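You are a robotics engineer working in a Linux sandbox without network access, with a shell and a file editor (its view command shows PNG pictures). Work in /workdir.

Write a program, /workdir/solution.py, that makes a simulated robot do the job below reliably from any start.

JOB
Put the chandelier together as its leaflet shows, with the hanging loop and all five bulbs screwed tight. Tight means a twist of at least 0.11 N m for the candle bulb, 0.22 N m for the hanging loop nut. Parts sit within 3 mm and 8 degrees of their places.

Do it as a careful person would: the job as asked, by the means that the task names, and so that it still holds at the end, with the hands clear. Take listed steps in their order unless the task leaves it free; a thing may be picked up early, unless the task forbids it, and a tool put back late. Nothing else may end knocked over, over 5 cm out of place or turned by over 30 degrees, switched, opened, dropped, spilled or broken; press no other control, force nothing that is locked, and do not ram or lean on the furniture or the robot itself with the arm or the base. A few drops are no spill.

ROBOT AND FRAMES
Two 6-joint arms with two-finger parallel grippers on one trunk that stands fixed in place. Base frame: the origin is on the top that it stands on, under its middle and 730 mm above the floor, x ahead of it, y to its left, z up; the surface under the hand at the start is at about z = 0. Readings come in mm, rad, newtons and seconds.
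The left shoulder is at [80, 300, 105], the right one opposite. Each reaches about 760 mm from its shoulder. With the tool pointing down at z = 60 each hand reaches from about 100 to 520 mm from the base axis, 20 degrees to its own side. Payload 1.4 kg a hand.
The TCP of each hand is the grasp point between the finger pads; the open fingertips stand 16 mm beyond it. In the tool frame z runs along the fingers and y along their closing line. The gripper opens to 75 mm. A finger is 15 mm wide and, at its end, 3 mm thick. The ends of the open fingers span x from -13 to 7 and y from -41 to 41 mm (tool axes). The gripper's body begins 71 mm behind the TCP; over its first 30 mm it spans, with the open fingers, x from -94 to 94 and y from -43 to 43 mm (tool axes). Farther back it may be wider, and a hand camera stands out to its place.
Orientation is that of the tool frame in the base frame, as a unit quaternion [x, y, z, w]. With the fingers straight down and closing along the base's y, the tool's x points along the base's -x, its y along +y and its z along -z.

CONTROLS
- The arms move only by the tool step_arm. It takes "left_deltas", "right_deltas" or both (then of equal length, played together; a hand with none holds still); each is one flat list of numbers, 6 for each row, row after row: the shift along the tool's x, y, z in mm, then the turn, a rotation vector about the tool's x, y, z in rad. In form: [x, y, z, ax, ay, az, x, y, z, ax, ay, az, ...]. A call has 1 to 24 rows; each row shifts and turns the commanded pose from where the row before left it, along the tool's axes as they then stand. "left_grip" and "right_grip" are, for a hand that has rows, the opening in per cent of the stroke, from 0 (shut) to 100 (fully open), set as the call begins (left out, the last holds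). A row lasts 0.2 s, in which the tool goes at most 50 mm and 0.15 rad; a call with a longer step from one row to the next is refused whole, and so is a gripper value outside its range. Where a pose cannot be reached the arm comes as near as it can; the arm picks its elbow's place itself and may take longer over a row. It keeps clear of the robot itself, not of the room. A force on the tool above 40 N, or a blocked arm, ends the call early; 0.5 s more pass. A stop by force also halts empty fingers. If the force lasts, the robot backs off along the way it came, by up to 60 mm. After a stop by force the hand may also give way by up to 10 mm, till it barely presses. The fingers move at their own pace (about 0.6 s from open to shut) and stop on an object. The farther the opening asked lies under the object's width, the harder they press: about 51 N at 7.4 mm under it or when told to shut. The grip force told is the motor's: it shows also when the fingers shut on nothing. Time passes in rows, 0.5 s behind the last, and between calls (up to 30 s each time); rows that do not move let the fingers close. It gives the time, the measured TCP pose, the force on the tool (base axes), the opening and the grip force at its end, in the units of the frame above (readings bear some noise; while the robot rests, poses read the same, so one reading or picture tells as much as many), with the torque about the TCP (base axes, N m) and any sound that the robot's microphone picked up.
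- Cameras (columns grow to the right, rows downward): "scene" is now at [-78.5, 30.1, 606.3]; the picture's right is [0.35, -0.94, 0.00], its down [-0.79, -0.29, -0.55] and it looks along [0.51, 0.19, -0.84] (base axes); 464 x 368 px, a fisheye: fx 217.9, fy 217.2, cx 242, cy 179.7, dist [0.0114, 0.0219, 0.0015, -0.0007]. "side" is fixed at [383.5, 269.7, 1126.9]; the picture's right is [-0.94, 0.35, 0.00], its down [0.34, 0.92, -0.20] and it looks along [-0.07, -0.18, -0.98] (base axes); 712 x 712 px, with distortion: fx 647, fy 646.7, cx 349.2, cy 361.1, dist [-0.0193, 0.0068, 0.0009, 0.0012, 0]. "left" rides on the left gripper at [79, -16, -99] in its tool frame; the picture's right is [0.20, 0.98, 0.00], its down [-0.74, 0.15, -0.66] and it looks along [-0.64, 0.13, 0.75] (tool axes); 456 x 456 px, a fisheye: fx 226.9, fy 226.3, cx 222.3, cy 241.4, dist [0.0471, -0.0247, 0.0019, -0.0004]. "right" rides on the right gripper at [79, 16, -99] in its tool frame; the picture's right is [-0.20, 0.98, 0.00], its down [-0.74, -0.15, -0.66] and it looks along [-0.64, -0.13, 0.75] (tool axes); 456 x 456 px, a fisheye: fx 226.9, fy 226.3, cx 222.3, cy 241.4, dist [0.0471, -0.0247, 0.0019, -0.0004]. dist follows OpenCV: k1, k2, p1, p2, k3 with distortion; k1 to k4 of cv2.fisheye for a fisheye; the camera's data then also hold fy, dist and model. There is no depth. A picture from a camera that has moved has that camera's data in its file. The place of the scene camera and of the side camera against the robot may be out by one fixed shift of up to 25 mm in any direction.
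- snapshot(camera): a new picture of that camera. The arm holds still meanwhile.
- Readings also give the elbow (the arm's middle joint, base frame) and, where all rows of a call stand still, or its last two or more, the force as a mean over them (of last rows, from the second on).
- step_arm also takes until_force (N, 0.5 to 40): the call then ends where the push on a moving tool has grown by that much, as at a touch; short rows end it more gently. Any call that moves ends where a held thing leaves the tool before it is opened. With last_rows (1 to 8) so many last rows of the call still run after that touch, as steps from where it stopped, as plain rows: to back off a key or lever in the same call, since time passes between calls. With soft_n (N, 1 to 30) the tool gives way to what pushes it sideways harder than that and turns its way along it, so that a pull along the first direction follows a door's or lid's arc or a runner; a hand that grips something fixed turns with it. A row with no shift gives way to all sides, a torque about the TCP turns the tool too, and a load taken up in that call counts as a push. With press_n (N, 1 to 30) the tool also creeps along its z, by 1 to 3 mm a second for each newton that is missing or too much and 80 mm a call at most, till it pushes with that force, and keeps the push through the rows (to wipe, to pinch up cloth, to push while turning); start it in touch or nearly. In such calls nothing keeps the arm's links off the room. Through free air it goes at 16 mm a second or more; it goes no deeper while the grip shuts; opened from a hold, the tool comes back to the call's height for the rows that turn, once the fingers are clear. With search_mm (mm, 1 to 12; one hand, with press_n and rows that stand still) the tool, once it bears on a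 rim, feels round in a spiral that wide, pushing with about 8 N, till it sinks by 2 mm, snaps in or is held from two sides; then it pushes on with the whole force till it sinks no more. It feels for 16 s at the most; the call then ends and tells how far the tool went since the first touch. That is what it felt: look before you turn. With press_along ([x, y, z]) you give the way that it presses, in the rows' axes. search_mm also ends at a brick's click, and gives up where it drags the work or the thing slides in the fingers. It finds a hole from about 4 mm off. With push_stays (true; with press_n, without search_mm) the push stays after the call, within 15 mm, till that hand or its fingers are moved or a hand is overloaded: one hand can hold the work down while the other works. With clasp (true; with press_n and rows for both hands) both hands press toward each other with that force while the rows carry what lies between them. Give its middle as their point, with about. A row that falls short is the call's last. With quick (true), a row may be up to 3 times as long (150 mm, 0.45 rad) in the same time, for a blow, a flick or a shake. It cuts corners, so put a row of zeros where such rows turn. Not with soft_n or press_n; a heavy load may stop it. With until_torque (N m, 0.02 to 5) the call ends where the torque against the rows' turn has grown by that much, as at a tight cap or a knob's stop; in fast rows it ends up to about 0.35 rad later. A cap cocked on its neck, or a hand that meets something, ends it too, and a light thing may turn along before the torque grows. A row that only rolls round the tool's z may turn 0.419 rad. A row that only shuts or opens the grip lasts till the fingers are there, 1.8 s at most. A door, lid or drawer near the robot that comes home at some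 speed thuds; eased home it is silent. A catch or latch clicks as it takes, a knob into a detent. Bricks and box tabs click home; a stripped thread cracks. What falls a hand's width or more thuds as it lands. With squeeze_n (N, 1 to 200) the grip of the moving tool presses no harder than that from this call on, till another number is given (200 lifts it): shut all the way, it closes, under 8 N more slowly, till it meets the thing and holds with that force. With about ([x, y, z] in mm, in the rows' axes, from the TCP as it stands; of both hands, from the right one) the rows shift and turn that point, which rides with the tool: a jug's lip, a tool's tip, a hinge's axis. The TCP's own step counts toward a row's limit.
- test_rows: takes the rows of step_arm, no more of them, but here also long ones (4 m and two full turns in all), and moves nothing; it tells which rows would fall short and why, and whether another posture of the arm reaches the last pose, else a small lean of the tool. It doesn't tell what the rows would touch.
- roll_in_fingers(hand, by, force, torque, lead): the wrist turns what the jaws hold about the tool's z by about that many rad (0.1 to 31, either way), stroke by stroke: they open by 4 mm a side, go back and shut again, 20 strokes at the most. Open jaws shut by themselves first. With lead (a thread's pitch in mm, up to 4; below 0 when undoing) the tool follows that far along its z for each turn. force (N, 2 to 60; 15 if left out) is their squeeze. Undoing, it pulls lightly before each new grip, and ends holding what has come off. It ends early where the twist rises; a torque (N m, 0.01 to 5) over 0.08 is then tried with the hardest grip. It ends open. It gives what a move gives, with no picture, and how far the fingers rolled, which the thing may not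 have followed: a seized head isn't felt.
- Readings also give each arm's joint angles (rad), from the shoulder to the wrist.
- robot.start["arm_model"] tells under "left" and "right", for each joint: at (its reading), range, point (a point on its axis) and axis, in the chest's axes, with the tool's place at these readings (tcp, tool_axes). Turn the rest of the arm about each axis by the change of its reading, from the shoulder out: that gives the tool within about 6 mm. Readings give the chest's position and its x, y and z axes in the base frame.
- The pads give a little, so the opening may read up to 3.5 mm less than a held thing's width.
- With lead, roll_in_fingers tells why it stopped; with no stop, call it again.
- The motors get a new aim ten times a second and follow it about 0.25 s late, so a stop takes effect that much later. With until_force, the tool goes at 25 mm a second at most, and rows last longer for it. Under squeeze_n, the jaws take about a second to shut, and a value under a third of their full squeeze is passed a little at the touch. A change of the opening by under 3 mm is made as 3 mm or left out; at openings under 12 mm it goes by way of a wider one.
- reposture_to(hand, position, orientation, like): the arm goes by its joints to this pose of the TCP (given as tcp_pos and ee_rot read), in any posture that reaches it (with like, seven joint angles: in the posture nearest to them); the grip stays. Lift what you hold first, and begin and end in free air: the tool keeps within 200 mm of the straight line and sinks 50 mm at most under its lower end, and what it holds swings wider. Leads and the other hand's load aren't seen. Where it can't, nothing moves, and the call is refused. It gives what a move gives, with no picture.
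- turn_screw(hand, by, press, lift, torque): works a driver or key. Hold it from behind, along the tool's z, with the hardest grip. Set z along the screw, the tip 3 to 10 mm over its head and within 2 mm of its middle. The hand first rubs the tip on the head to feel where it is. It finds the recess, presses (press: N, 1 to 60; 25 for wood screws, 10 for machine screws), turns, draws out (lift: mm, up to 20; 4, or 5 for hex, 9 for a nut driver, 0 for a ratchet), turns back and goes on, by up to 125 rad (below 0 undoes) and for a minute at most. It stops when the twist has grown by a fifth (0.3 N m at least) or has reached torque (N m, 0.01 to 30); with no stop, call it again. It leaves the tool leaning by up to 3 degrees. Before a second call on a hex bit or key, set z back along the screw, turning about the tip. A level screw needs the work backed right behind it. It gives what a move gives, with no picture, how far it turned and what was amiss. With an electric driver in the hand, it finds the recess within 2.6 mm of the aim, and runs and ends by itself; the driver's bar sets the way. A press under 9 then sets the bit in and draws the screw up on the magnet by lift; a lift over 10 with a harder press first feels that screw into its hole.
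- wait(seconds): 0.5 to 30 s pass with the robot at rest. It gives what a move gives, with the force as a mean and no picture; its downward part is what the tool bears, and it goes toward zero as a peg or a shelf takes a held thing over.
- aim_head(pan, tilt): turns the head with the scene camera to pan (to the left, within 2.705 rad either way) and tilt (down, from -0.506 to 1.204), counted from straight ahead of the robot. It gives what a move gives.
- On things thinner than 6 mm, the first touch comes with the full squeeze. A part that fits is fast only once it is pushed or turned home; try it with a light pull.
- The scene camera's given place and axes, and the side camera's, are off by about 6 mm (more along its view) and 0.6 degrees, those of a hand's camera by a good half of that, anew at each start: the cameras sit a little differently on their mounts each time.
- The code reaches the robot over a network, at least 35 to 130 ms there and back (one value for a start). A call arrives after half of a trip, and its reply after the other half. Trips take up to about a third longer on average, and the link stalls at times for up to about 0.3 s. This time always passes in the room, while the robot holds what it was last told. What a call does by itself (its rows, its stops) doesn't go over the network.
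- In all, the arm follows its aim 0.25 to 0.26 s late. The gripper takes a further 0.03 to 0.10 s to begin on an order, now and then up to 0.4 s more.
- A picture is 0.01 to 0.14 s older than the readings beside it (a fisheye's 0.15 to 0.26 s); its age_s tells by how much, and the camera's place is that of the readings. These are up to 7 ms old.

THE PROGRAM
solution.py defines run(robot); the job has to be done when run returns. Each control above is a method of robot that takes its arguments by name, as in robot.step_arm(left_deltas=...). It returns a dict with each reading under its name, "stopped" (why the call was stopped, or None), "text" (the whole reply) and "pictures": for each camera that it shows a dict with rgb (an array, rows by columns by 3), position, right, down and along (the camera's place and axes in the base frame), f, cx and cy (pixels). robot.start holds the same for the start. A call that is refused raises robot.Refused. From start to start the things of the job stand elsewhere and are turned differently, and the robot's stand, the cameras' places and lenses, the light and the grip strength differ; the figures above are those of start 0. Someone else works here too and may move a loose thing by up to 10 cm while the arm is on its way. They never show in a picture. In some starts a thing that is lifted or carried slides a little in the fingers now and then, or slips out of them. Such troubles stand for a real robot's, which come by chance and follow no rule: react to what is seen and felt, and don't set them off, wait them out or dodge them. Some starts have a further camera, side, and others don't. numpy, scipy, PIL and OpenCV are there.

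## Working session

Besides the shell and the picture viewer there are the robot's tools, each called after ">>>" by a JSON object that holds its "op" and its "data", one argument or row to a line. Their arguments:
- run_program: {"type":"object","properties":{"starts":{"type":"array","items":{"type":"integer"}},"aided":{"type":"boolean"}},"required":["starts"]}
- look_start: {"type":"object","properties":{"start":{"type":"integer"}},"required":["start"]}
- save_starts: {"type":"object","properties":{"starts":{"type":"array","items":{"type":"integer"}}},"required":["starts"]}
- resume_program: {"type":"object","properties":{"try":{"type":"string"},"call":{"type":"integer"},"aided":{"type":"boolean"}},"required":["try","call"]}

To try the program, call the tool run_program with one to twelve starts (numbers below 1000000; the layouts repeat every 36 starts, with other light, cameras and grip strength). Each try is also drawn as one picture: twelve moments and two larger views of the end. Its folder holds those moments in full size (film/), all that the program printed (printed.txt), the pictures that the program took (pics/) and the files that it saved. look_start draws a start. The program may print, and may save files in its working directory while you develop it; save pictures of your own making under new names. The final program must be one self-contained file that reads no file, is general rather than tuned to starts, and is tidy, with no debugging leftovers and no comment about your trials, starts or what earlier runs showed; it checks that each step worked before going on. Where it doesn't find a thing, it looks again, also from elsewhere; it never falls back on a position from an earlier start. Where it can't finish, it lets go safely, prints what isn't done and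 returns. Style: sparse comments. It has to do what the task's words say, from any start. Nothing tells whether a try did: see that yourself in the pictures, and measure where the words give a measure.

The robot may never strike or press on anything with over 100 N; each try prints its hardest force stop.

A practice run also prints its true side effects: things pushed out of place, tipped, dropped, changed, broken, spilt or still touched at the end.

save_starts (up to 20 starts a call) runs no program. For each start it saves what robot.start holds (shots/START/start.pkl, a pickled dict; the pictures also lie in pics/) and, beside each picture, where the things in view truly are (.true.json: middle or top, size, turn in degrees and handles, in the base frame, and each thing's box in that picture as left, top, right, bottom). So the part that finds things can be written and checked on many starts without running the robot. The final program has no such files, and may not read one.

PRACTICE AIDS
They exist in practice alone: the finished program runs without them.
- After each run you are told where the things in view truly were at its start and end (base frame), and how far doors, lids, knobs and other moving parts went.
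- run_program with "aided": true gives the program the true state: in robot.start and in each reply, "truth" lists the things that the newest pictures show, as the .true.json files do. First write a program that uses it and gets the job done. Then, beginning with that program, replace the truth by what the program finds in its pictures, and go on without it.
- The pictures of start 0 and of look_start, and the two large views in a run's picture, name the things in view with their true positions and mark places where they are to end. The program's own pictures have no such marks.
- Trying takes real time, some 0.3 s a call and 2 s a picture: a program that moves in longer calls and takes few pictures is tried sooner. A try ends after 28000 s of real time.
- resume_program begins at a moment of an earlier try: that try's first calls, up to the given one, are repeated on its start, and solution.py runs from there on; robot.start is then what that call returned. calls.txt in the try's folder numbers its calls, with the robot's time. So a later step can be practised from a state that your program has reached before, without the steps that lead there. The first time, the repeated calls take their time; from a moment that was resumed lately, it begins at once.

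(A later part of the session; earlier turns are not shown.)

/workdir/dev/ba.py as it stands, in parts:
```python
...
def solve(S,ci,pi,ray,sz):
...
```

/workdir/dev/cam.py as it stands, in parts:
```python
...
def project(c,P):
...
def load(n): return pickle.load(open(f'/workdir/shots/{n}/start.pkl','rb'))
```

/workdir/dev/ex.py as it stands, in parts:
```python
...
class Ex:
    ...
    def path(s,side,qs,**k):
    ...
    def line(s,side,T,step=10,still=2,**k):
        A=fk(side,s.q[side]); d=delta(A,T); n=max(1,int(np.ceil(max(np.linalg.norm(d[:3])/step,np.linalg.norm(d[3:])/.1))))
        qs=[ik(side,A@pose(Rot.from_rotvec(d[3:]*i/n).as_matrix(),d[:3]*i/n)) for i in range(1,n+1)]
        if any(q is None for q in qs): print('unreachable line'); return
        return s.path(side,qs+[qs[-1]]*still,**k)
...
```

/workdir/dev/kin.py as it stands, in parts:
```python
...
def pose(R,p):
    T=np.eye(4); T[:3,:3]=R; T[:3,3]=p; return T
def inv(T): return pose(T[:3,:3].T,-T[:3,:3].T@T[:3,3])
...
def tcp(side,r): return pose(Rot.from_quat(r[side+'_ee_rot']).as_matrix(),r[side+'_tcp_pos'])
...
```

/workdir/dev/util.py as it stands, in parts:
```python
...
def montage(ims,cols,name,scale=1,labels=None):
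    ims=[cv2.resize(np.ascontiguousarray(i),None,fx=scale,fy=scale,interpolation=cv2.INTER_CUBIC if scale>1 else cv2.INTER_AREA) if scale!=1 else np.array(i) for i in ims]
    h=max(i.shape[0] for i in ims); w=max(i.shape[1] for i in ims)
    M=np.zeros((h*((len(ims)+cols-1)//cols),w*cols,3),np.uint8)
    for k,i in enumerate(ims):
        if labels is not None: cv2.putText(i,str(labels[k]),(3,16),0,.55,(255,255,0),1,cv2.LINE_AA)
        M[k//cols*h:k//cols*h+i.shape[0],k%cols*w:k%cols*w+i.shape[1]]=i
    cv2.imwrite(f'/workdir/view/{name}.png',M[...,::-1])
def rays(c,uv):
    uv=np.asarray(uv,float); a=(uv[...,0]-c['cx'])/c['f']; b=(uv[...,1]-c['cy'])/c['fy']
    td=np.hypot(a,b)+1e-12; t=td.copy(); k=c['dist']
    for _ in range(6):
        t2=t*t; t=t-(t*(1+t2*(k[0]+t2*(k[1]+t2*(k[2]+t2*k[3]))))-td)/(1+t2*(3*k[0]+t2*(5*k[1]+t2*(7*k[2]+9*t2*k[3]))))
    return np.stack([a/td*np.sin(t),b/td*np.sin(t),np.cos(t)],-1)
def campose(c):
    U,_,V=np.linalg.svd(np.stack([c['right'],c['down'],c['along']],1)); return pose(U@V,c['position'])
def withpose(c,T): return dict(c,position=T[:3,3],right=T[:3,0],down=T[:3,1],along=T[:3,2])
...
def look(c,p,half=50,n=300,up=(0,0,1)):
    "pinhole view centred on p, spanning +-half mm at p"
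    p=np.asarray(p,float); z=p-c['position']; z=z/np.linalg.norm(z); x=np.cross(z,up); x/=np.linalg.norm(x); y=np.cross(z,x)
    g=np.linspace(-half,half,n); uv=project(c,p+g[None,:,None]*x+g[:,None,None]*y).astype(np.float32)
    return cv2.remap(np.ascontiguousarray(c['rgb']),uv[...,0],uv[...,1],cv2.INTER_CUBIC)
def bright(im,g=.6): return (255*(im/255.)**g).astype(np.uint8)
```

```bash
cd /workdir; cat >> dev/util.py <<'E'
def tri(cs,uvs):
    A=np.zeros((3,3)); b=np.zeros(3)
    for c,uv in zip(cs,uvs):
        d=campose(c)[:3,:3]@rays(c,uv); M=np.eye(3)-np.outer(d,d); A+=M; b+=M@c['position']
    return np.linalg.solve(A,b)
def plane(c,o,u,v,hu,hv,res=.2,grid=10):
    a=np.arange(hu[0],hu[1],res); b=np.arange(hv[1],hv[0],-res)
    uv=project(c,np.asarray(o,float)+a[None,:,None]*np.asarray(u)+b[:,None,None]*np.asarray(v)).astype(np.float32)
    im=bright(cv2.remap(np.ascontiguousarray(c['rgb']),uv[...,0],uv[...,1],cv2.INTER_CUBIC),.65)
    if grid:
        for x in np.arange(np.ceil(hu[0]/grid)*grid,hu[1],grid):
            for y in np.arange(np.ceil(hv[0]/grid)*grid,hv[1],grid):
                cv2.circle(im,(int(round((x-hu[0])/res)),int(round((hv[1]-y)/res))),2 if x==0 or y==0 else 1,(255,0,0) if x==0 or y==0 else (0,80,255),-1)
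    return im
def sideview(c,o,hu,hv,res=.2,grid=10):
    d=np.array(o,float)-c['position']; u=np.cross(d,[0,0,1]); return plane(c,o,u/np.linalg.norm(u),[0,0,1],hu,hv,res,grid)
E
python3 - <<'E'
import sys; sys.path.insert(0,'dev')
from util import *
S,X,pc=pickle.load(open('runs/007_start0/ba.pkl','rb'))
C=[withpose(s,s['T']) for s in S]
X_,Y_=[1,0,0],[0,1,0]
ims=[sideview(C[5],[423,206,130],(-45,45),(-50,50)),sideview(C[17],[385,90,190],(-45,45),(-50,50)),sideview(C[21],[385,90,60],(-45,45),(-50,50)),sideview(C[10],[400,380,20],(-45,45),(-50,50)),
 plane(C[32],[165,-195,10],[0,-1,0],X_,(-45,45),(-50,50)),plane(C[31],[165,-195,10],[0,-1,0],X_,(-45,45),(-50,50)),plane(C[26],[397,-85,29],X_,Y_,(-45,45),(-50,50)),plane(C[27],[262,-95,29],[0,-1,0],X_,(-45,45),(-50,50)),
 sideview(C[37],[233,-347,0],(-45,45),(-40,60)),sideview(C[29],[164,-73,0],(-45,45),(-40,60)),bright(look(C[33],[165,-195,10],45,450)),bright(look(C[3],[286,162,150],25,450))]
montage(ims,4,'a')
E
```

```text
(no output)
```

View /workdir/view/a.png

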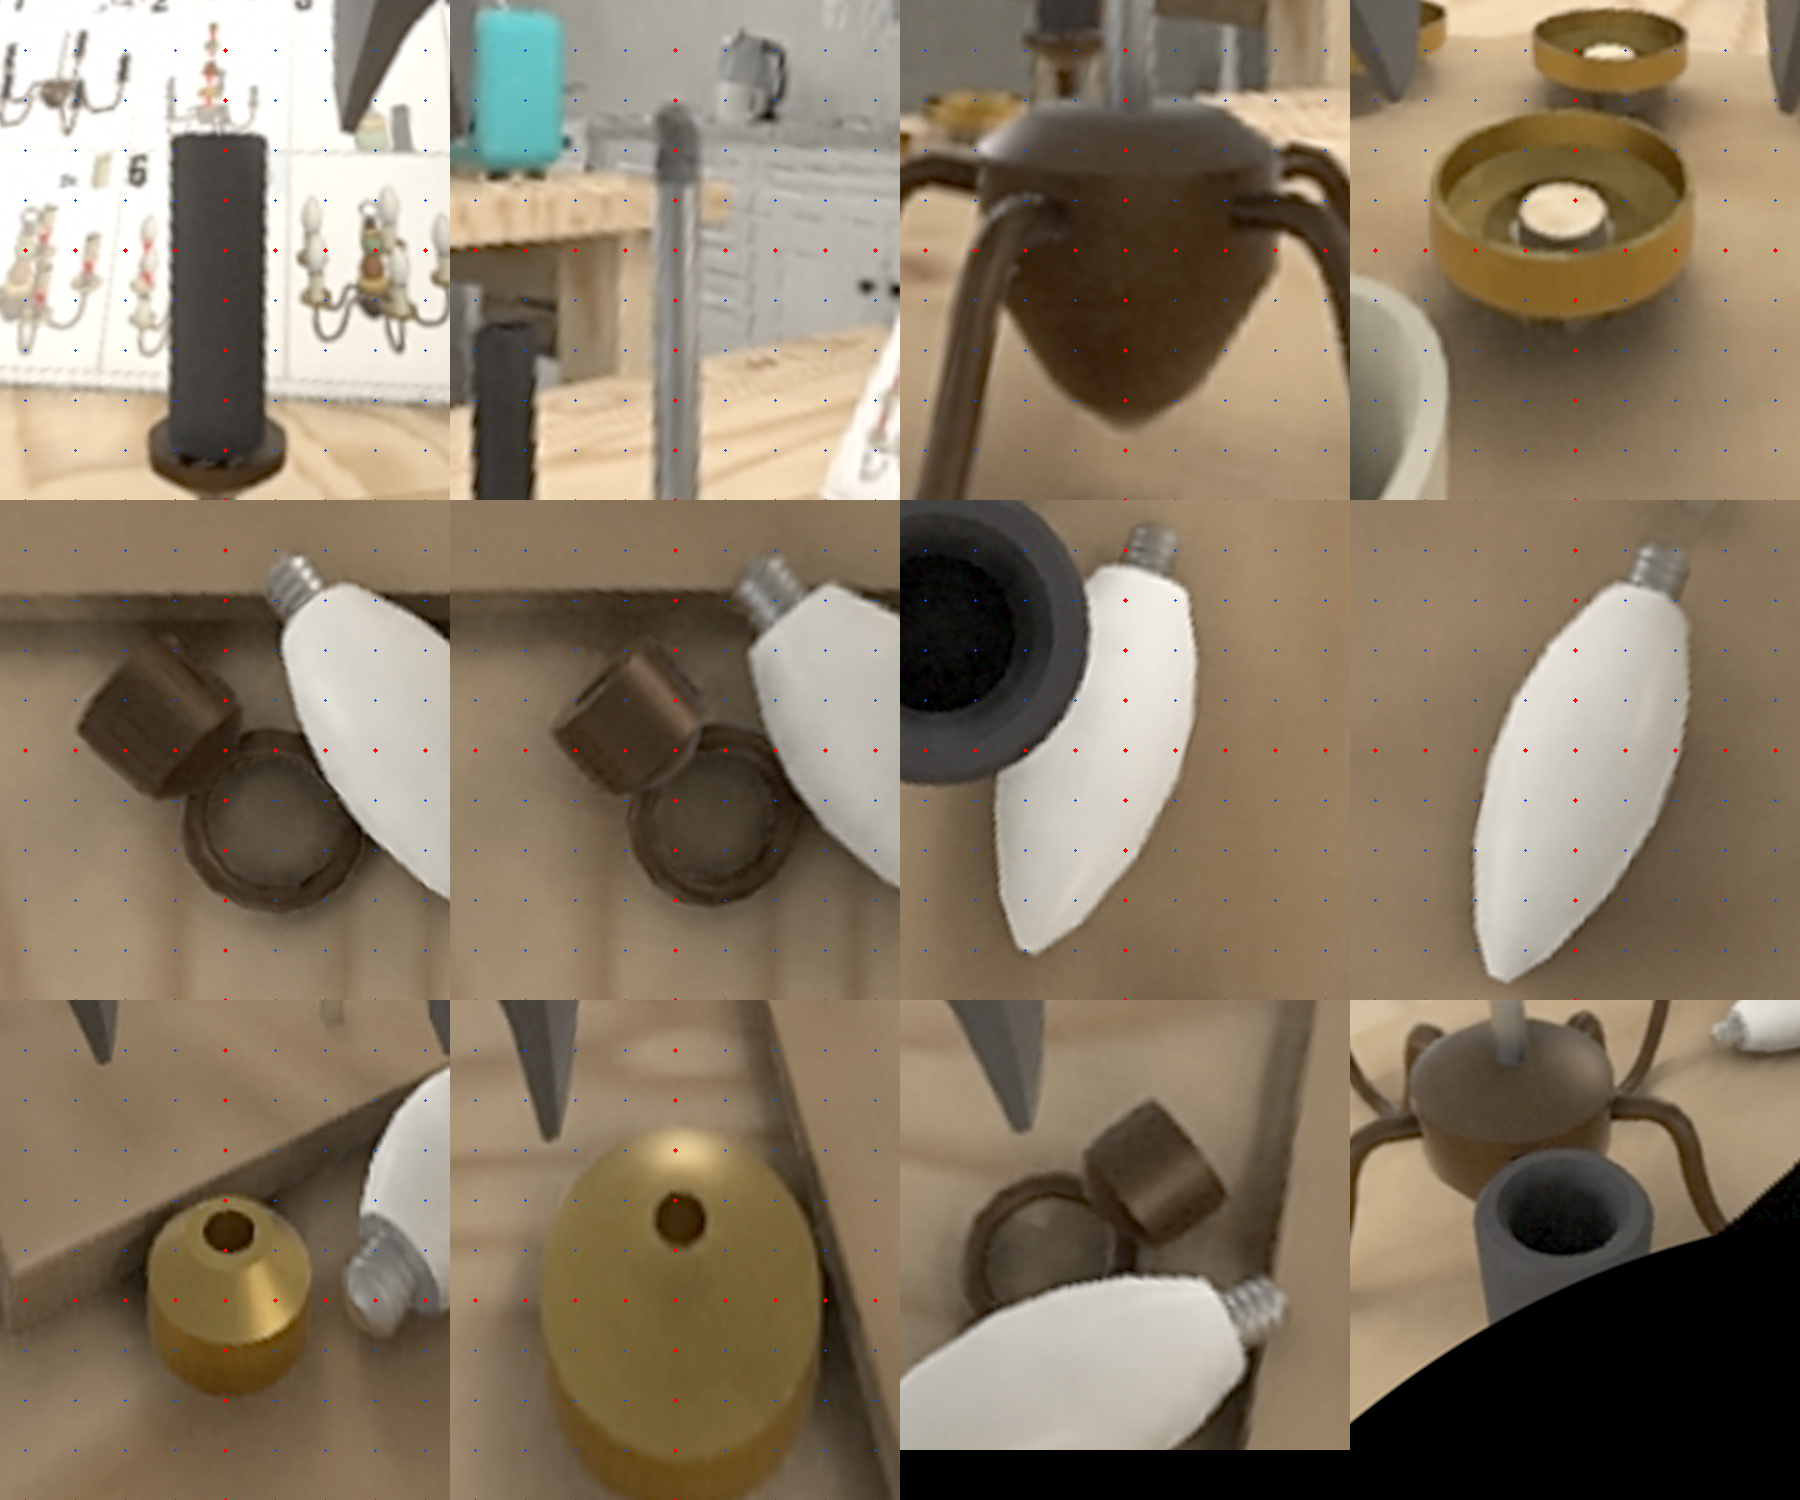

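```bash
cd /workdir; python3 - <<'E'
import sys; sys.path.insert(0,'dev')
from util import *
S,X,pc=pickle.load(open('runs/007_start0/ba.pkl','rb'))
C=[withpose(s,s['T']) for s in S]
def toolof(i): return S[i]['T']@inv(inv(tcp(S[i]['cam'],S[i]['last']))@campose(S[i]))
ims=[]
for own,oth,ax in [(51,52,0),(54,55,0),(58,59,1),(60,61,1)]:
    T=toolof(own); print((inv(T)@S[oth]['T'])[:3,3])
    ims.append(bright(plane(C[oth],T[:3,3],T[:3,2],T[:3,ax],(-280,40),(-130,130),.4,20),.8))
montage(ims,2,'a')
ims=[bright(cv2.resize(S[i]['rgb'][170:420,40:420],None,fx=2.4,fy=2.4,interpolation=cv2.INTER_CUBIC),.5) for i in (49,47)]
montage(ims,2,'b')
E
```

```text
[  94.808 -240.296  -98.887]
[  37.213 -260.504   60.377]
[ 236.862   55.379 -116.822]
[-240.954  -80.315 -116.69 ]
```

View /workdir/view/a.png

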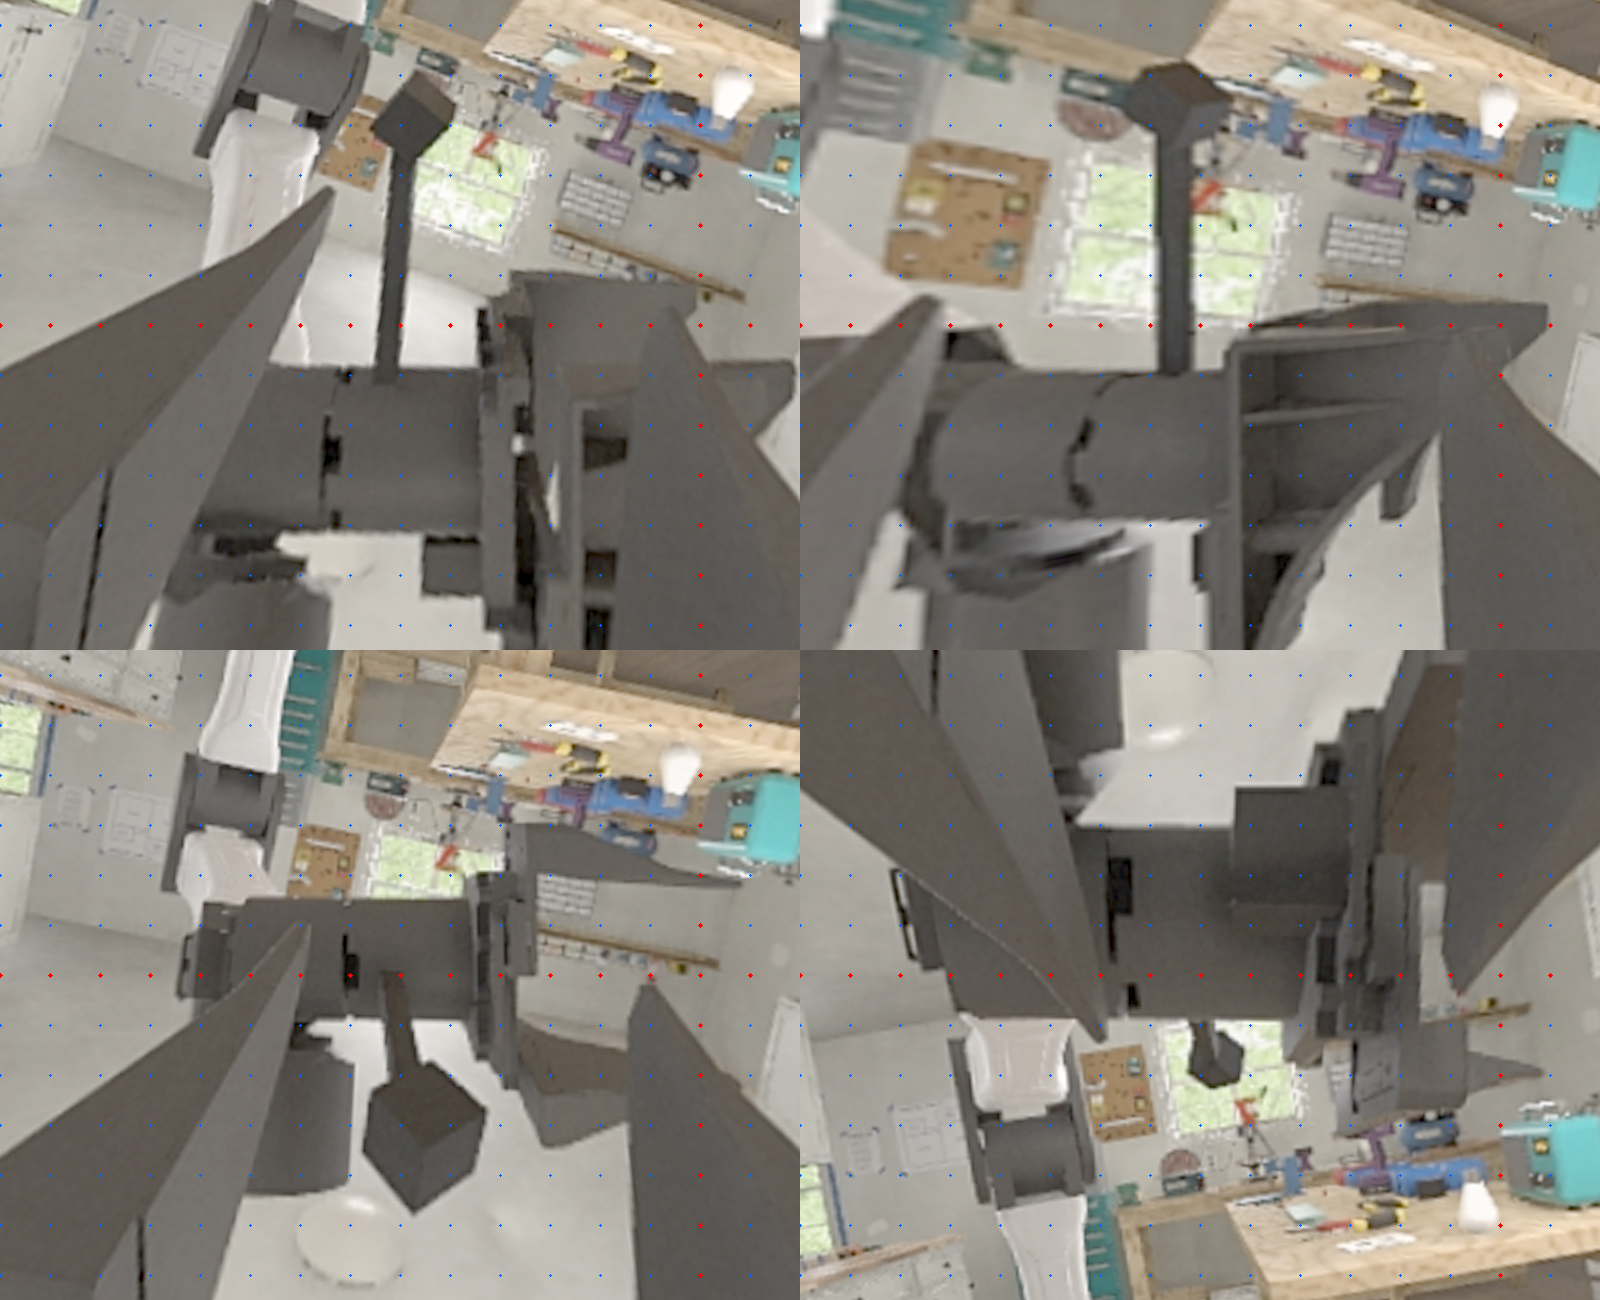

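View /workdir/view/b.png

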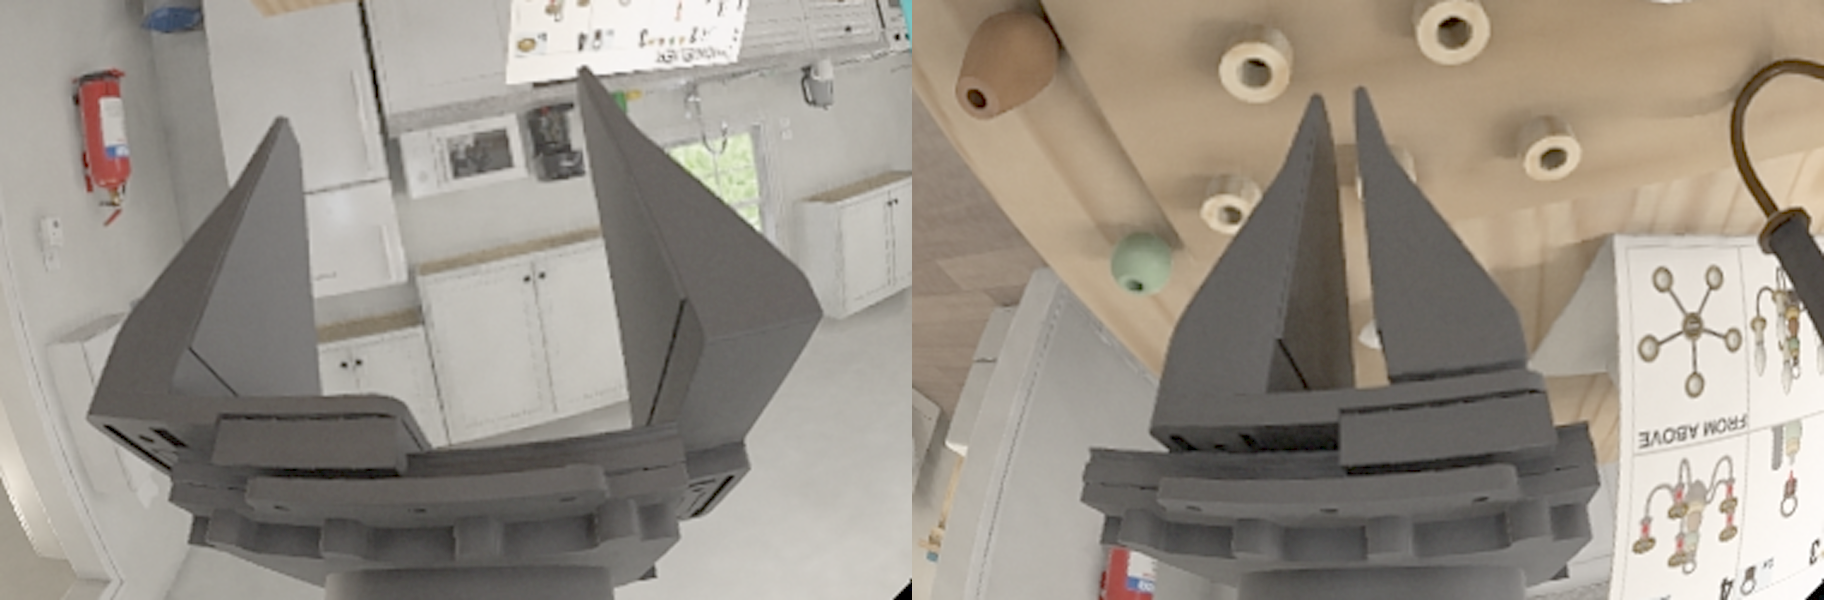

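```bash
cd /workdir; for d in runs/006_start0 runs/006_start36 runs/007_start0; do stat -c '%y %n' $d/solution.py $d/pics/000_left.png $d/log.pkl $d/film.png; ls -l --time-style=full-iso $d/pics | sed -n '12p;$p'; done; df -h /workdir | tail -1; du -sh runs/006_start0; ls runs/007_start0/film; python3 -c "
from PIL import Image; import glob
print([Image.open(f).size for f in sorted(glob.glob('runs/007_start0/film/*'))[:2]], Image.open('runs/007_start0/film.png').size)"
```

```text
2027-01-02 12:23:13.788119078 +0000 runs/006_start0/solution.py
1970-01-01 00:00:00.000000000 +0000 runs/006_start0/pics/000_left.png
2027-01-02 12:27:27.077542257 +0000 runs/006_start0/log.pkl
1970-01-01 00:00:00.000000000 +0000 runs/006_start0/film.png
-rw-r--r-- 1 agent agent    272 1970-01-01 00:00:00.000000000 +0000 009_left.json
-rw-r--r-- 1 agent agent 274416 1970-01-01 00:00:00.000000000 +0000 216_scene.png
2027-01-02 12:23:13.657725346 +0000 runs/006_start36/solution.py
1970-01-01 00:00:00.000000000 +0000 runs/006_start36/pics/000_left.png
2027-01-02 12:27:31.365542414 +0000 runs/006_start36/log.pkl
1970-01-01 00:00:00.000000000 +0000 runs/006_start36/film.png
-rw-r--r-- 1 agent agent    273 1970-01-01 00:00:00.000000000 +0000 009_left.json
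-rw-r--r-- 1 agent agent 256617 1970-01-01 00:00:00.000000000 +0000 216_scene.png
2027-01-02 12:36:56.363982119 +0000 runs/007_start0/solution.py
1970-01-01 00:00:00.000000000 +0000 runs/007_start0/pics/000_left.png
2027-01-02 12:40:12.025570215 +0000 runs/007_start0/log.pkl
1970-01-01 00:00:00.000000000 +0000 runs/007_start0/film.png
-rw-r--r-- 1 agent agent    271 1970-01-01 00:00:00.000000000 +0000 009_left.json
-rw-r--r-- 1 agent agent 270422 1970-01-01 00:00:00.000000000 +0000 148_scene.png
/dev/vda        252G  2.1G   80G   3% /
141M	runs/006_start0
00_0s.png
01_12s.png
02_23s.png
03_36s.png
04_48s.png
05_60s.png
06_73s.png
07_87s.png
08_98s.png
09_111s.png
10_129s.png
11_136s.png
[(640, 400), (640, 400)] (1280, 1000)
```

```bash
cd /workdir; mkdir -p src; cat > src/a_geometry.py <<'E'
"""Assembles the chandelier with two soft arms, guided by the hand cameras.

Known shapes are fitted to edges in the pictures. This calibrates the arms, finds the
parts, and lines a held part up with its seat. Lengths are mm and angles rad.
"""
import itertools

import cv2
import numpy as np
from scipy.spatial import ConvexHull
from scipy.spatial.transform import Rotation

cv2.setNumThreads(1)

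# ---------------------------------------------------------------- geometry

UP = np.array([0.0, 0.0, 1.0])
EYE = np.eye(4)
norm = np.linalg.norm


def unit(v):
    v = np.asarray(v, float)
    return v / (norm(v, axis=-1, keepdims=True) + 1e-12)


def wrap(angle):
    return (angle + np.pi) % (2 * np.pi) - np.pi


def turn(axis, angle):
    """Rotation about coordinate axis 0, 1 or 2, as a pose; angle may be an array."""
    angle = np.asarray(angle, float)
    T = np.tile(EYE, angle.shape + (1, 1))
    i, j = (axis + 1) % 3, (axis + 2) % 3
    T[..., i, i] = T[..., j, j] = np.cos(angle)
    T[..., j, i] = np.sin(angle)
    T[..., i, j] = -T[..., j, i]
    return T


def shift(x, y=None, z=None):
    p = np.asarray(x, float) if y is None else np.stack(np.broadcast_arrays(x, y, z), -1)
    T = np.tile(EYE, p.shape[:-1] + (1, 1))
    T[..., :3, 3] = p
    return T


def inverse(T):
    out = np.zeros_like(T)
    out[..., :3, :3] = np.swapaxes(T[..., :3, :3], -1, -2)
    out[..., :3, 3] = -np.einsum("...ji,...j->...i", T[..., :3, :3], T[..., :3, 3])
    out[..., 3, 3] = 1
    return out


def apply(T, points):
    return np.asarray(points, float) @ T[:3, :3].T + T[:3, 3]


def twist(x):
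    """The pose with shift x[:3] and rotation vector x[3:]."""
    T = shift(x[:3])
    T[:3, :3] = cv2.Rodrigues(np.array(x[3:6], float))[0]
    return T


def untwist(T):
    return np.r_[T[:3, 3], Rotation.from_matrix(T[:3, :3]).as_rotvec()]


def nudged(T, x):
    """T shifted by x[:3] and turned about its own origin by x[3:], both in outer axes."""
    out = twist(np.r_[0, 0, 0, x[3:6]]) @ T
    out[:3, 3] = T[:3, 3] + x[:3]
    return out


def offset(A, B):
    """The x for which nudged(A, x) is B."""
    return np.r_[B[:3, 3] - A[:3, 3], Rotation.from_matrix(B[:3, :3] @ A[:3, :3].T).as_rotvec()]


def along(point, axis):
    """A pose at point with its z along axis and its x level."""
    z = unit(axis)
    x = np.cross(UP, z)
    x = unit(x) if norm(x) > 1e-6 else np.array([1.0, 0, 0])
    T = shift(point)
    T[:3, :3] = np.stack([x, np.cross(z, x), z], 1)
    return T


def angle_between(a, b):
    return np.arccos(np.clip(np.sum(unit(a) * unit(b), -1), -1, 1))


# ---------------------------------------------------------------- kinematics

SIDES = {"left": 1, "right": -1}
LOW = np.array([-2.5, -1.5, -1.5, -3.05, -1.5, -2.02])
HIGH = np.array([2.5, 2.0, 1.4, -0.07, 1.5, 2.02])
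LINKS = [(0, 0, 0), (20, 0, 0), (0, 0, 264), (245, 0, 60), (0, 0, -74), (0, 0, 0)]
AXES = [2, 1, 1, 1, 0, 2]
FLIP = turn(1, np.pi)
FLANGE = shift(-44, 0, -166.25) @ FLIP


def shoulder(side):
    return np.array([60.0, 300.0 * SIDES[side], 105.0])


def link_poses(side, q):
    """The poses of the six links and of the tool; q may hold many postures."""
    q = np.asarray(q, float)
    T, out = shift(shoulder(side)), []
    for i in range(6):
        T = T @ shift(LINKS[i]) @ turn(AXES[i], q[..., i])
        out.append(T)
    return out + [T @ FLANGE]


def forward(side, q):
    return link_poses(side, q)[-1]


def jacobian(side, q):
    poses = link_poses(side, q)
    axes = np.array([T[:3, a] for T, a in zip(poses, AXES)])
    arms = poses[-1][:3, 3] - np.array([T[:3, 3] for T in poses[:6]])
    return np.vstack([np.cross(axes, arms).T, axes.T])


def solve_joints(side, T):
    """Joint angles for tool poses T, and how far each posture stays inside its limits."""
    W = T @ inverse(FLANGE)
    w = W[..., :3, 3] - shoulder(side)
    q1 = np.arctan2(w[..., 1], w[..., 0])
    M = turn(2, -q1) @ W
    q5 = np.arcsin(np.clip(-M[..., 1, 2], -1, 1))
    pitch = np.arctan2(M[..., 0, 2], M[..., 2, 2])
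    q6 = np.arctan2(M[..., 1, 0], M[..., 1, 1])
    x = np.hypot(w[..., 0], w[..., 1]) - 20 + 74 * np.sin(pitch)
    z = w[..., 2] + 74 * np.cos(pitch)
    fore = np.hypot(245, 60)
    c = (x * x + z * z - 264 ** 2 - fore ** 2) / (2 * 264 * fore)
    bend = np.arccos(np.clip(c, -1, 1))
    q2 = np.arctan2(x, z) - np.arctan2(fore * np.sin(bend), 264 + fore * np.cos(bend))
    q3 = bend - np.arctan2(245, 60)
    q = np.stack([q1, q2, q3, pitch - q2 - q3, q5, q6], -1)
    room = np.minimum(q - LOW, HIGH - q).min(-1)
    room = np.minimum(room, np.minimum(bend - 0.3, (np.hypot(w[..., 0], w[..., 1]) - 40) / 200))
    return q, room


def tool_pose(point, heading, tilt, roll=0.0):
    """The tool at point, leaning by tilt from straight down so as to point toward heading."""
    return shift(point) @ turn(2, heading) @ turn(1, -np.asarray(tilt)) @ turn(2, roll) @ FLIP


E
cat > src/b_shapes.py <<'E'
# ---------------------------------------------------------------- shapes
# distance() is the signed distance of points. outline() gives, for an eye, points on the
# shape's edges, their outward directions across the line of sight, whether each is an inner
# crease, and the finish that lies inside it.


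class Field:
    """Tabulated distance to a line in a plane, negative inside if the line is closed."""
    CELL, RIM = 0.5, 12

    def __init__(self, line, closed):
        self.low = line.min(0) - self.RIM
        self.size = np.ceil((np.ptp(line, axis=0) + 2 * self.RIM) / self.CELL)
        grid = np.stack(np.meshgrid(*[np.arange(n + 1) for n in self.size], indexing="ij"), -1)
        grid = grid * self.CELL + self.low
        ends = np.roll(line, -1, 0)
        d = np.full(grid.shape[:2], 1e9)
        inside = np.zeros(d.shape, bool)
        for a, b in zip(line, ends if closed else ends[:-1]):
            if a[0] or b[0] or not closed:
                t = np.clip((grid - a) @ (b - a) / ((b - a) @ (b - a)), 0, 1)
                d = np.minimum(d, norm(grid - a - t[..., None] * (b - a), axis=-1))
            if closed and a[1] != b[1]:
                cross = a[0] + (grid[..., 1] - a[1]) * (b[0] - a[0]) / (b[1] - a[1])
                inside ^= ((a[1] > grid[..., 1]) != (b[1] > grid[..., 1])) & (grid[..., 0] < cross)
        self.table = np.where(inside, -d, d).astype(np.float32)

    def __call__(self, u, v):
        u, v = (u - self.low[0]) / self.CELL, (v - self.low[1]) / self.CELL
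        i, j = np.clip(u, 0, self.size[0]), np.clip(v, 0, self.size[1])
        d = self.table[(i + 0.5).astype(int), (j + 0.5).astype(int)]
        return d + self.CELL * np.hypot(u - i, v - j)


def spread(lengths, step):
    """Evenly spaced samples on pieces of these lengths: the piece and the fraction of each."""
    counts = np.maximum(np.round(lengths / step), 1).astype(int)
    piece = np.repeat(np.arange(len(counts)), counts)
    first = np.cumsum(counts) - counts
    return piece, (np.arange(len(piece)) - first[piece] + 0.5) / counts[piece]


def joined(outlines):
    return tuple(np.concatenate(x) for x in zip(*outlines))


class Lathe:
    """A turned shape. Its profile of (radius, height) runs anticlockwise."""

    def __init__(self, profile, finish):
        self.line = np.array(profile, float)
        self.finish = finish
        self.steps = np.roll(self.line, -1, 0) - self.line
        self.normals = unit(self.steps[:, ::-1] * [1, -1])
        self.field = Field(self.line, True)
        self.centre = UP * (self.line[:, 1].min() + self.line[:, 1].max()) / 2
        self.radius = norm(self.line - self.centre[1:], axis=1).max()

    def distance(self, p):
        return self.field(np.hypot(p[..., 0], p[..., 1]), p[..., 2])

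    def outline(self, eye, step):
        def spun(rz, phi):
            return np.stack([rz[:, 0] * np.cos(phi), rz[:, 0] * np.sin(phi), rz[:, 1]], 1)

        k, t = spread(norm(self.steps, axis=1), step)
        rz, n = self.line[k] + t[:, None] * self.steps[k], self.normals[k]
        c = (n[:, 0] * rz[:, 0] + n[:, 1] * (rz[:, 1] - eye[2])) / (n[:, 0] * norm(eye[:2]) + 1e-9)
        ok = (abs(c) < 1) & (rz[:, 0] > 0)
        half = np.arccos(c[ok])
        phi = np.arctan2(eye[1], eye[0]) + np.r_[half, -half]
        flank, flank_n = spun(np.tile(rz[ok], (2, 1)), phi), spun(np.tile(n[ok], (2, 1)), phi)

        k, t = spread(2 * np.pi * self.line[:, 0], step)
        phi = 2 * np.pi * t
        before, after = self.normals[k - 1], self.normals[k]
        rim, n1, n2 = spun(self.line[k], phi), spun(before, phi), spun(after, phi)
        front1, front2 = ((eye - rim) * n1).sum(1) > 0, ((eye - rim) * n2).sum(1) > 0
        convex = before[:, 0] * after[:, 1] > before[:, 1] * after[:, 0]
        crease = front1 & front2 & ((before * after).sum(1) < 0.8)
        ok = ((front1 != front2) & convex | crease) & (self.line[k, 0] > 0)
        rim_n = unit(np.cross(np.stack([-np.sin(phi), np.cos(phi), 0 * phi], 1), eye - rim))
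        rim_n *= np.where((rim_n * (n1 + n2)).sum(1) < 0, -1, 1)[:, None]
        points = np.r_[flank, rim[ok]]
        return (points, np.r_[flank_n, rim_n[ok]], np.r_[np.zeros(len(flank), bool), crease[ok]],
                np.full(len(points), self.finish))


class Tube:
    """A round bar bent along a line of (x, z)."""

    def __init__(self, line, thick, finish):
        self.line, self.thick, self.finish = np.array(line, float), thick, finish
        self.field = Field(self.line, False)
        self.points = np.insert(self.line, 1, 0, axis=1)
        self.centre = self.points.mean(0)
        self.radius = norm(self.points - self.centre, axis=1).max() + thick

    def distance(self, p):
        return np.hypot(self.field(p[..., 0], p[..., 2]), p[..., 1]) - self.thick

    def outline(self, eye, step):
        steps = np.diff(self.points, axis=0)
        k, t = spread(norm(steps, axis=1), step)
        mid = self.points[k] + t[:, None] * steps[k]
        n = np.cross(unit(steps[k]), unit(eye - mid))
        ok = norm(n, axis=1) > 0.4
        mid, n = np.tile(mid[ok], (2, 1)), np.r_[unit(n[ok]), -unit(n[ok])]
        return mid + self.thick * n, n, np.zeros(len(n), bool), np.full(len(n), self.finish)


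class Block:
    """The convex hull of some corners."""

    def __init__(self, corners, finish):
        self.corners, self.finish = np.array(corners, float), finish
        hull = ConvexHull(self.corners)
        self.planes = np.unique(hull.equations.round(6), axis=0)
        self.centre = (self.corners.min(0) + self.corners.max(0)) / 2
        self.radius = norm(self.corners - self.centre, axis=1).max()
        edges = [(*np.delete(hull.simplices[f], i), f, g) for f, row in enumerate(hull.neighbors)
                 for i, g in enumerate(row) if f < g]
        a, b, f, g = np.array(edges).T
        real = (hull.equations[f, :3] * hull.equations[g, :3]).sum(1) < 0.99999
        self.edges = (self.corners[a[real]], self.corners[b[real]],
                      hull.equations[f[real], :3], hull.equations[g[real], :3])

    def distance(self, p):
        return (p @ self.planes[:, :3].T + self.planes[:, 3]).max(-1)

    def outline(self, eye, step):
        k, t = spread(norm(self.edges[1] - self.edges[0], axis=1), step)
        a, b, n1, n2 = (x[k] for x in self.edges)
        p = a + t[:, None] * (b - a)
        front1, front2 = ((eye - p) * n1).sum(1) > 0, ((eye - p) * n2).sum(1) > 0
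        crease = front1 & front2 & ((n1 * n2).sum(1) < 0.8)
        ok = (front1 != front2) | crease
        n = unit(np.cross(b - a, eye - p))
        n *= np.where((n * (n1 + n2)).sum(1) < 0, -1, 1)[:, None]
        return p[ok], n[ok], crease[ok], np.full(ok.sum(), self.finish)


def box(low, high, finish):
    return Block(list(itertools.product(*zip(low, high))), finish)


class Group:
    """Shapes at poses, repeated evenly round the z axis if copies is over 1."""

    def __init__(self, members, copies=1):
        self.members = [(s, T, inverse(T)) for s, T in members]
        self.copies = copies
        self.turns = turn(2, np.arange(copies) * 2 * np.pi / copies)
        centres = np.array([apply(R @ T, s.centre) for R in self.turns for s, T in members])
        radii = np.array([s.radius for _ in self.turns for s, _ in members])[:, None]
        self.centre = ((centres - radii).min(0) + (centres + radii).max(0)) / 2
        self.radius = (norm(centres - self.centre, axis=1) + radii[:, 0]).max()

    def distance(self, p):
        if self.copies > 1:
            r = np.hypot(p[..., 0], p[..., 1])
            phi = wrap(np.arctan2(p[..., 1], p[..., 0]) * self.copies) / self.copies
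            p = np.stack([r * np.cos(phi), r * np.sin(phi), p[..., 2]], -1)
        return np.min([s.distance(apply(back, p)) for s, _, back in self.members], 0)

    def outline(self, eye, step):
        out = []
        for R, (s, T, _) in itertools.product(self.turns, self.members):
            T = R @ T
            p, n, crease, finish = s.outline(apply(inverse(T), eye), step)
            out.append((apply(T, p), n @ T[:3, :3].T, crease, finish))
        return joined(out)


class Thing:
    """A shape at a pose."""

    def __init__(self, shape, pose, kind=None):
        self.shape, self.pose, self.kind = shape, pose, kind

    @property
    def centre(self):
        return apply(self.pose, self.shape.centre)

    @property
    def axis(self):
        return self.pose[:3, 2]

    def distance(self, p):
        return self.shape.distance((p - self.pose[:3, 3]) @ self.pose[:3, :3])

    def hides(self, points, eye, slack=0.4):
        """Which points lie behind this thing as seen from eye."""
        length = norm(eye - points, axis=1)
        ray = (eye - points) / length[:, None]
        rel = self.centre - points
        mid = (rel * ray).sum(1)
        half = np.sqrt(np.maximum(self.shape.radius ** 2 - (rel * rel).sum(1) + mid ** 2, 0))
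        first, last = np.maximum(mid - half, 1.5), np.minimum(mid + half, length - 15)
        near = np.flatnonzero((half > 0) & (last > first))
        out = np.zeros(len(points), bool)
        if len(near):
            t = np.linspace(0, 1, int(min(self.shape.radius / 1.2, 50)) + 4) ** 1.3
            t = first[near, None] + (last - first)[near, None] * t
            p = points[near, None] + t[..., None] * ray[near, None]
            out[near] = (self.distance(p) < np.minimum(t / 40, 1.0) - slack - 0.3).any(1)
        return out


E
cat > src/c_parts.py <<'E'
# ---------------------------------------------------------------- the chandelier and its jig

BRONZE, BLACK, STEEL, BRASS, CREAM, GLASS, WALNUT, GREEN, PINE, PLY, GREY = range(11)
BOARD_TOP = 12.0
ARM_SPAN = 122.0
SOCKET_TOP, FLANGE_TOP, HUB_TOP, STEM_TOP = 140.0, 78.0, 76.0, 206.0

HUB = Lathe([(0, 13), (10, 19), (22, 35), (30, 53), (30, 67), (18, 76), (0, 76)], BRONZE)
STEM = Lathe([(0, 76), (4.3, 76), (4.3, 205), (3.3, 206), (0, 206)], STEEL)
SOCKET = Lathe([(0, 78), (9.5, 78), (9.5, 140), (7.5, 140), (5.5, 138), (5.5, 128), (0, 128)], BLACK)
COLLAR = Lathe([(0, 70), (4, 70), (14, 75), (14, 78), (0, 78)], BRONZE)
BOW = Tube([(29, 61), (37, 63), (44, 61), (50, 55), (55, 44), (60, 30), (66, 17), (74, 8), (84, 3.7), (95, 4), (105, 9),
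            (113, 18), (119, 31), (121.5, 46), (122, 60), (122, 70)], 3.5, BRONZE)
FRAME = Group([(HUB, EYE), (STEM, EYE),
               (Group([(SOCKET, shift(ARM_SPAN, 0, 0)), (COLLAR, shift(ARM_SPAN, 0, 0)), (BOW, EYE)], 5), EYE)])

NUT = Lathe([(4.2, 0), (12, 0), (12, 18), (0, 18), (0, 14), (4.2, 14)], BRONZE)
RING = Lathe([(15.8 + 2.6 * np.cos(a), 2.6 * np.sin(a)) for a in np.arange(10) * np.pi / 5], BRONZE)
RING_HEIGHT = 35.0
SHAPES = {
    "foot": Lathe([(5.2, 0), (27, 0), (27, 7), (18, 12), (8, 16), (5.2, 16)], BRASS),
    "vase": Lathe([(6, 0), (14, 0), (22, 13), (20.5, 24), (12, 50), (6, 50)], WALNUT),
    "ball": Lathe([(5.5, 0)] + [(19 * np.cos(a), 17 + 19 * np.sin(a)) for a in np.linspace(-1.108, 1.108, 11)]
                  + [(5.5, 34)], GREEN),
    "neck": Lathe([(5.2, 0), (16, 0), (16, 7), (8, 15), (5.2, 15)], BRASS),
    "loop": Group([(NUT, EYE), (RING, shift(0, 0, RING_HEIGHT) @ turn(0, np.pi / 2))]),
    "cup": Lathe([(10.5, 0), (14, 0), (26, 5), (26, 14), (24.5, 14), (24.5, 7), (14, 2), (10.5, 2)], BRASS),
    "sleeve": Lathe([(10.4, 0), (12.2, 0), (12.2, 56), (10.4, 56)], CREAM),
    "bulb": Group([(Lathe([(0, 0), (3.5, 0), (5, 1.5), (5, 10), (0, 10)], STEEL), EYE),
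                   (Lathe([(0, 10), (7.5, 10), (10.5, 15), (14, 24), (16.5, 34), (17.5, 44), (16.7, 54), (14, 64),
                           (10, 74), (5.5, 83), (2, 89), (0, 89)], GLASS), EYE)]),
}
HOLDER = Lathe([(6.5, 0), (13, 0), (13, 16), (6.5, 16)], PINE)


E
cat > src/d_vision.py <<'E'
# ---------------------------------------------------------------- pictures and edges


class View:
    """A fisheye picture and the pose of its camera (x right, y down, z ahead)."""

    def __init__(self, picture, pose=None):
        self.rgb = np.ascontiguousarray(picture["rgb"])
        self.focal = np.array([picture["f"], picture.get("fy", picture["f"])])
        self.middle = np.array([picture["cx"], picture["cy"]])
        self.bend = np.r_[1, picture.get("dist", [0] * 4)[:4]][::-1]
        u, _, v = np.linalg.svd(np.stack([picture[k] for k in ("right", "down", "along")], 1))
        self.told = shift(picture["position"])
        self.told[:3, :3] = u @ v
        self.pose = self.told if pose is None else pose
        self.blockers = []

    @property
    def eye(self):
        return self.pose[:3, 3]

    def project(self, points):
        p = (points - self.eye) @ self.pose[:3, :3]
        r = np.hypot(p[..., 0], p[..., 1]) + 1e-9
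        theta = np.minimum(np.arctan2(r, p[..., 2]), 1.6)
        return self.middle + self.focal * p[..., :2] * (theta * np.polyval(self.bend, theta ** 2) / r)[..., None]

    def rays(self, pixels):
        p = (np.asarray(pixels, float) - self.middle) / self.focal
        r = norm(p, axis=-1)
        theta = r
        for _ in range(8):
            theta = r / np.polyval(self.bend, theta ** 2)
        local = np.concatenate([unit(p) * np.sin(theta)[..., None], np.cos(theta)[..., None]], -1)
        return local @ self.pose[:3, :3].T

    def shows(self, pixels, margin=4):
        size = np.array(self.rgb.shape[1::-1])
        return ((pixels > margin) & (pixels < size - 1 - margin)).all(-1) & (
            norm(pixels - self.middle, axis=-1) < LENS_RADIUS - margin)

    def sample(self, pixels):
        flat = pixels.reshape(len(pixels), -1, 2).astype(np.float32)
        out = cv2.remap(self.rgb.astype(np.float32), flat, None, cv2.INTER_LINEAR, borderMode=cv2.BORDER_REPLICATE)
        return out.reshape(pixels.shape[:-1] + (3,))


LENS_RADIUS = 238


def outline_in(view, thing, others=(), spacing=3.0):
    """The visible edges of thing in view, in world axes."""
    eye = view.eye
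    step = max(spacing * norm(thing.centre - eye) / view.focal[0], 0.8)
    p, n, crease, finish = thing.shape.outline(apply(inverse(thing.pose), eye), step)
    p, n = apply(thing.pose, p), n @ thing.pose[:3, :3].T
    keep = np.flatnonzero(view.shows(view.project(p)))
    for other in (thing, *view.blockers, *(o for o in others if o is not thing)):
        if len(keep):
            keep = keep[~other.hides(p[keep], eye, 0.4 if other is thing else -0.5)]
    return p[keep], n[keep], crease[keep], finish[keep]


class Edges:
    """Edge strength across a thing's predicted outline, at offsets of up to reach pixels."""

    def __init__(self, view, thing, reach, others=(), spacing=3.0):
        self.view, self.thing = view, thing
        self.points, self.normals, self.crease, self.finish = outline_in(view, thing, others, spacing)
        self.scale = norm(self.points - view.eye, axis=1) / view.focal[0]
        self.offsets = np.arange(-reach, reach + 0.1, 0.5)
        self.count = len(self.points)
        if not self.count:
            self.strength = self.places = np.zeros((0, len(self.offsets)))
            return
        base = view.project(self.points)
        across = view.project(self.points + self.normals * self.scale[:, None]) - base
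        lengthwise = unit(across[:, ::-1] * [1, -1])
        steps = np.arange(-reach - 2.5, reach + 2.6, 0.5)
        pixels = base[:, None] + steps[:, None] * across[:, None]
        colour = view.sample(pixels[:, :, None] + np.array([-1, 0, 1])[:, None] * lengthwise[:, None, None]).mean(2)
        slope = colour[:, 6:-2] - colour[:, 2:-6]
        size = norm(slope, axis=-1)
        before, at, after = size[:, :-2], size[:, 1:-1], size[:, 2:]
        peak = (at >= before) & (at > after)
        self.places = self.offsets + np.clip(0.25 * (before - after) / (before - 2 * at + after - 1e-6), -0.3, 0.3)
        inner, outer = colour[:, 1:-9], colour[:, 9:-1]
        contrast = at / (8 + 0.06 * np.maximum(inner, outer).mean(-1))
        self.strength = (peak * contrast ** 2 / (1 + contrast ** 2) * self.plausible(inner, outer)
                         * view.shows(pixels[:, 5:-5], 2))

    def plausible(self, inner, outer):
        return 1.0

    def rates(self, pivot):
        """Pixels of offset for a shift of the thing and a turn of it about pivot."""
        return np.c_[self.normals, np.cross(self.points - pivot, self.normals)] / self.scale[:, None]

    def score(self, moved, blur):
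        """Summed strength for each row of predicted offsets."""
        taps = np.exp(-0.5 * ((self.offsets[:, None] - self.offsets) / blur) ** 2).astype(np.float32)
        table = np.pad((self.strength.astype(np.float32)[:, None] * taps).max(-1), ((0, 0), (1, 1)))
        k = np.clip(np.rint((moved - self.offsets[0]) * 2) + 1, 0, table.shape[1] - 1).astype(int)
        return table[np.arange(self.count), k].sum(-1)

    def match(self, moved, width):
        """For predicted offsets, the misfit of the likeliest edge and its weight."""
        misfit = self.places - moved[:, None]
        weight = self.strength / (1 + (misfit / width) ** 2) ** 2
        pick = np.arange(self.count), weight.argmax(1)
        return misfit[pick], weight[pick]


E
cat > dev/sol.py <<'E'
import glob,pickle,sys,time
exec(compile(''.join(open(f).read() for f in sorted(glob.glob('/workdir/src/*.py'))),'/workdir/dev/_all.py','exec'))
open('/workdir/dev/_all.py','w').write(''.join(open(f).read() for f in sorted(glob.glob('/workdir/src/*.py'))))
np.set_printoptions(precision=3,suppress=True,linewidth=170)
from util import montage,bright,rundir,log
def draw(view,things,centre=None,half=None,size=450,others=(),gamma=.7,flip=True,spacing=3.0,colours=None):
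    if centre is None: c=np.array([228.,228]); half=228
    else:
        c=view.project(np.asarray(centre,float)); half=half/norm(centre-view.eye)*227
    s=size/(2*half); sg=-1 if flip else 1
    M=np.array([[sg*s,0,size/2-sg*s*c[0]],[0,sg*s,size/2-sg*s*c[1]]])
    im=bright(cv2.warpAffine(view.rgb,M,(size,size),flags=cv2.INTER_CUBIC),gamma)
    for k,t in enumerate(things):
        p,n,cr,f=outline_in(view,t,others,spacing)
        for u,x in zip(view.project(p)@M[:,:2].T+M[:,2],cr):
            cv2.circle(im,tuple(np.rint(u*8).astype(int)),8 if size>1.5*2*half else 4,(colours[k] if colours else (0,255,255) if x else (255,0,0)),-1,cv2.LINE_AA,3)
    return im
E
cat > dev/t1.py <<'E'
from sol import *
S,X,pc=pickle.load(open('/workdir/runs/007_start0/ba.pkl','rb'))
V=[View(s,s['T']) for s in S]
F=Thing(FRAME,shift(385.3,90,12))
t=time.time(); e=Edges(V[21],F,5); print(time.time()-t,e.count)
m=np.max([v.rgb.max(-1) for v in V],0); yy,xx=np.nonzero(m<30); print(np.hypot(xx-222.3,yy-241.4).min())
montage([draw(V[i],[F],size=900) for i in (6,21)],2,'a')
E
cd dev; python3 t1.py
```

```text
0.05773782730102539 968
260.32258833992876
```

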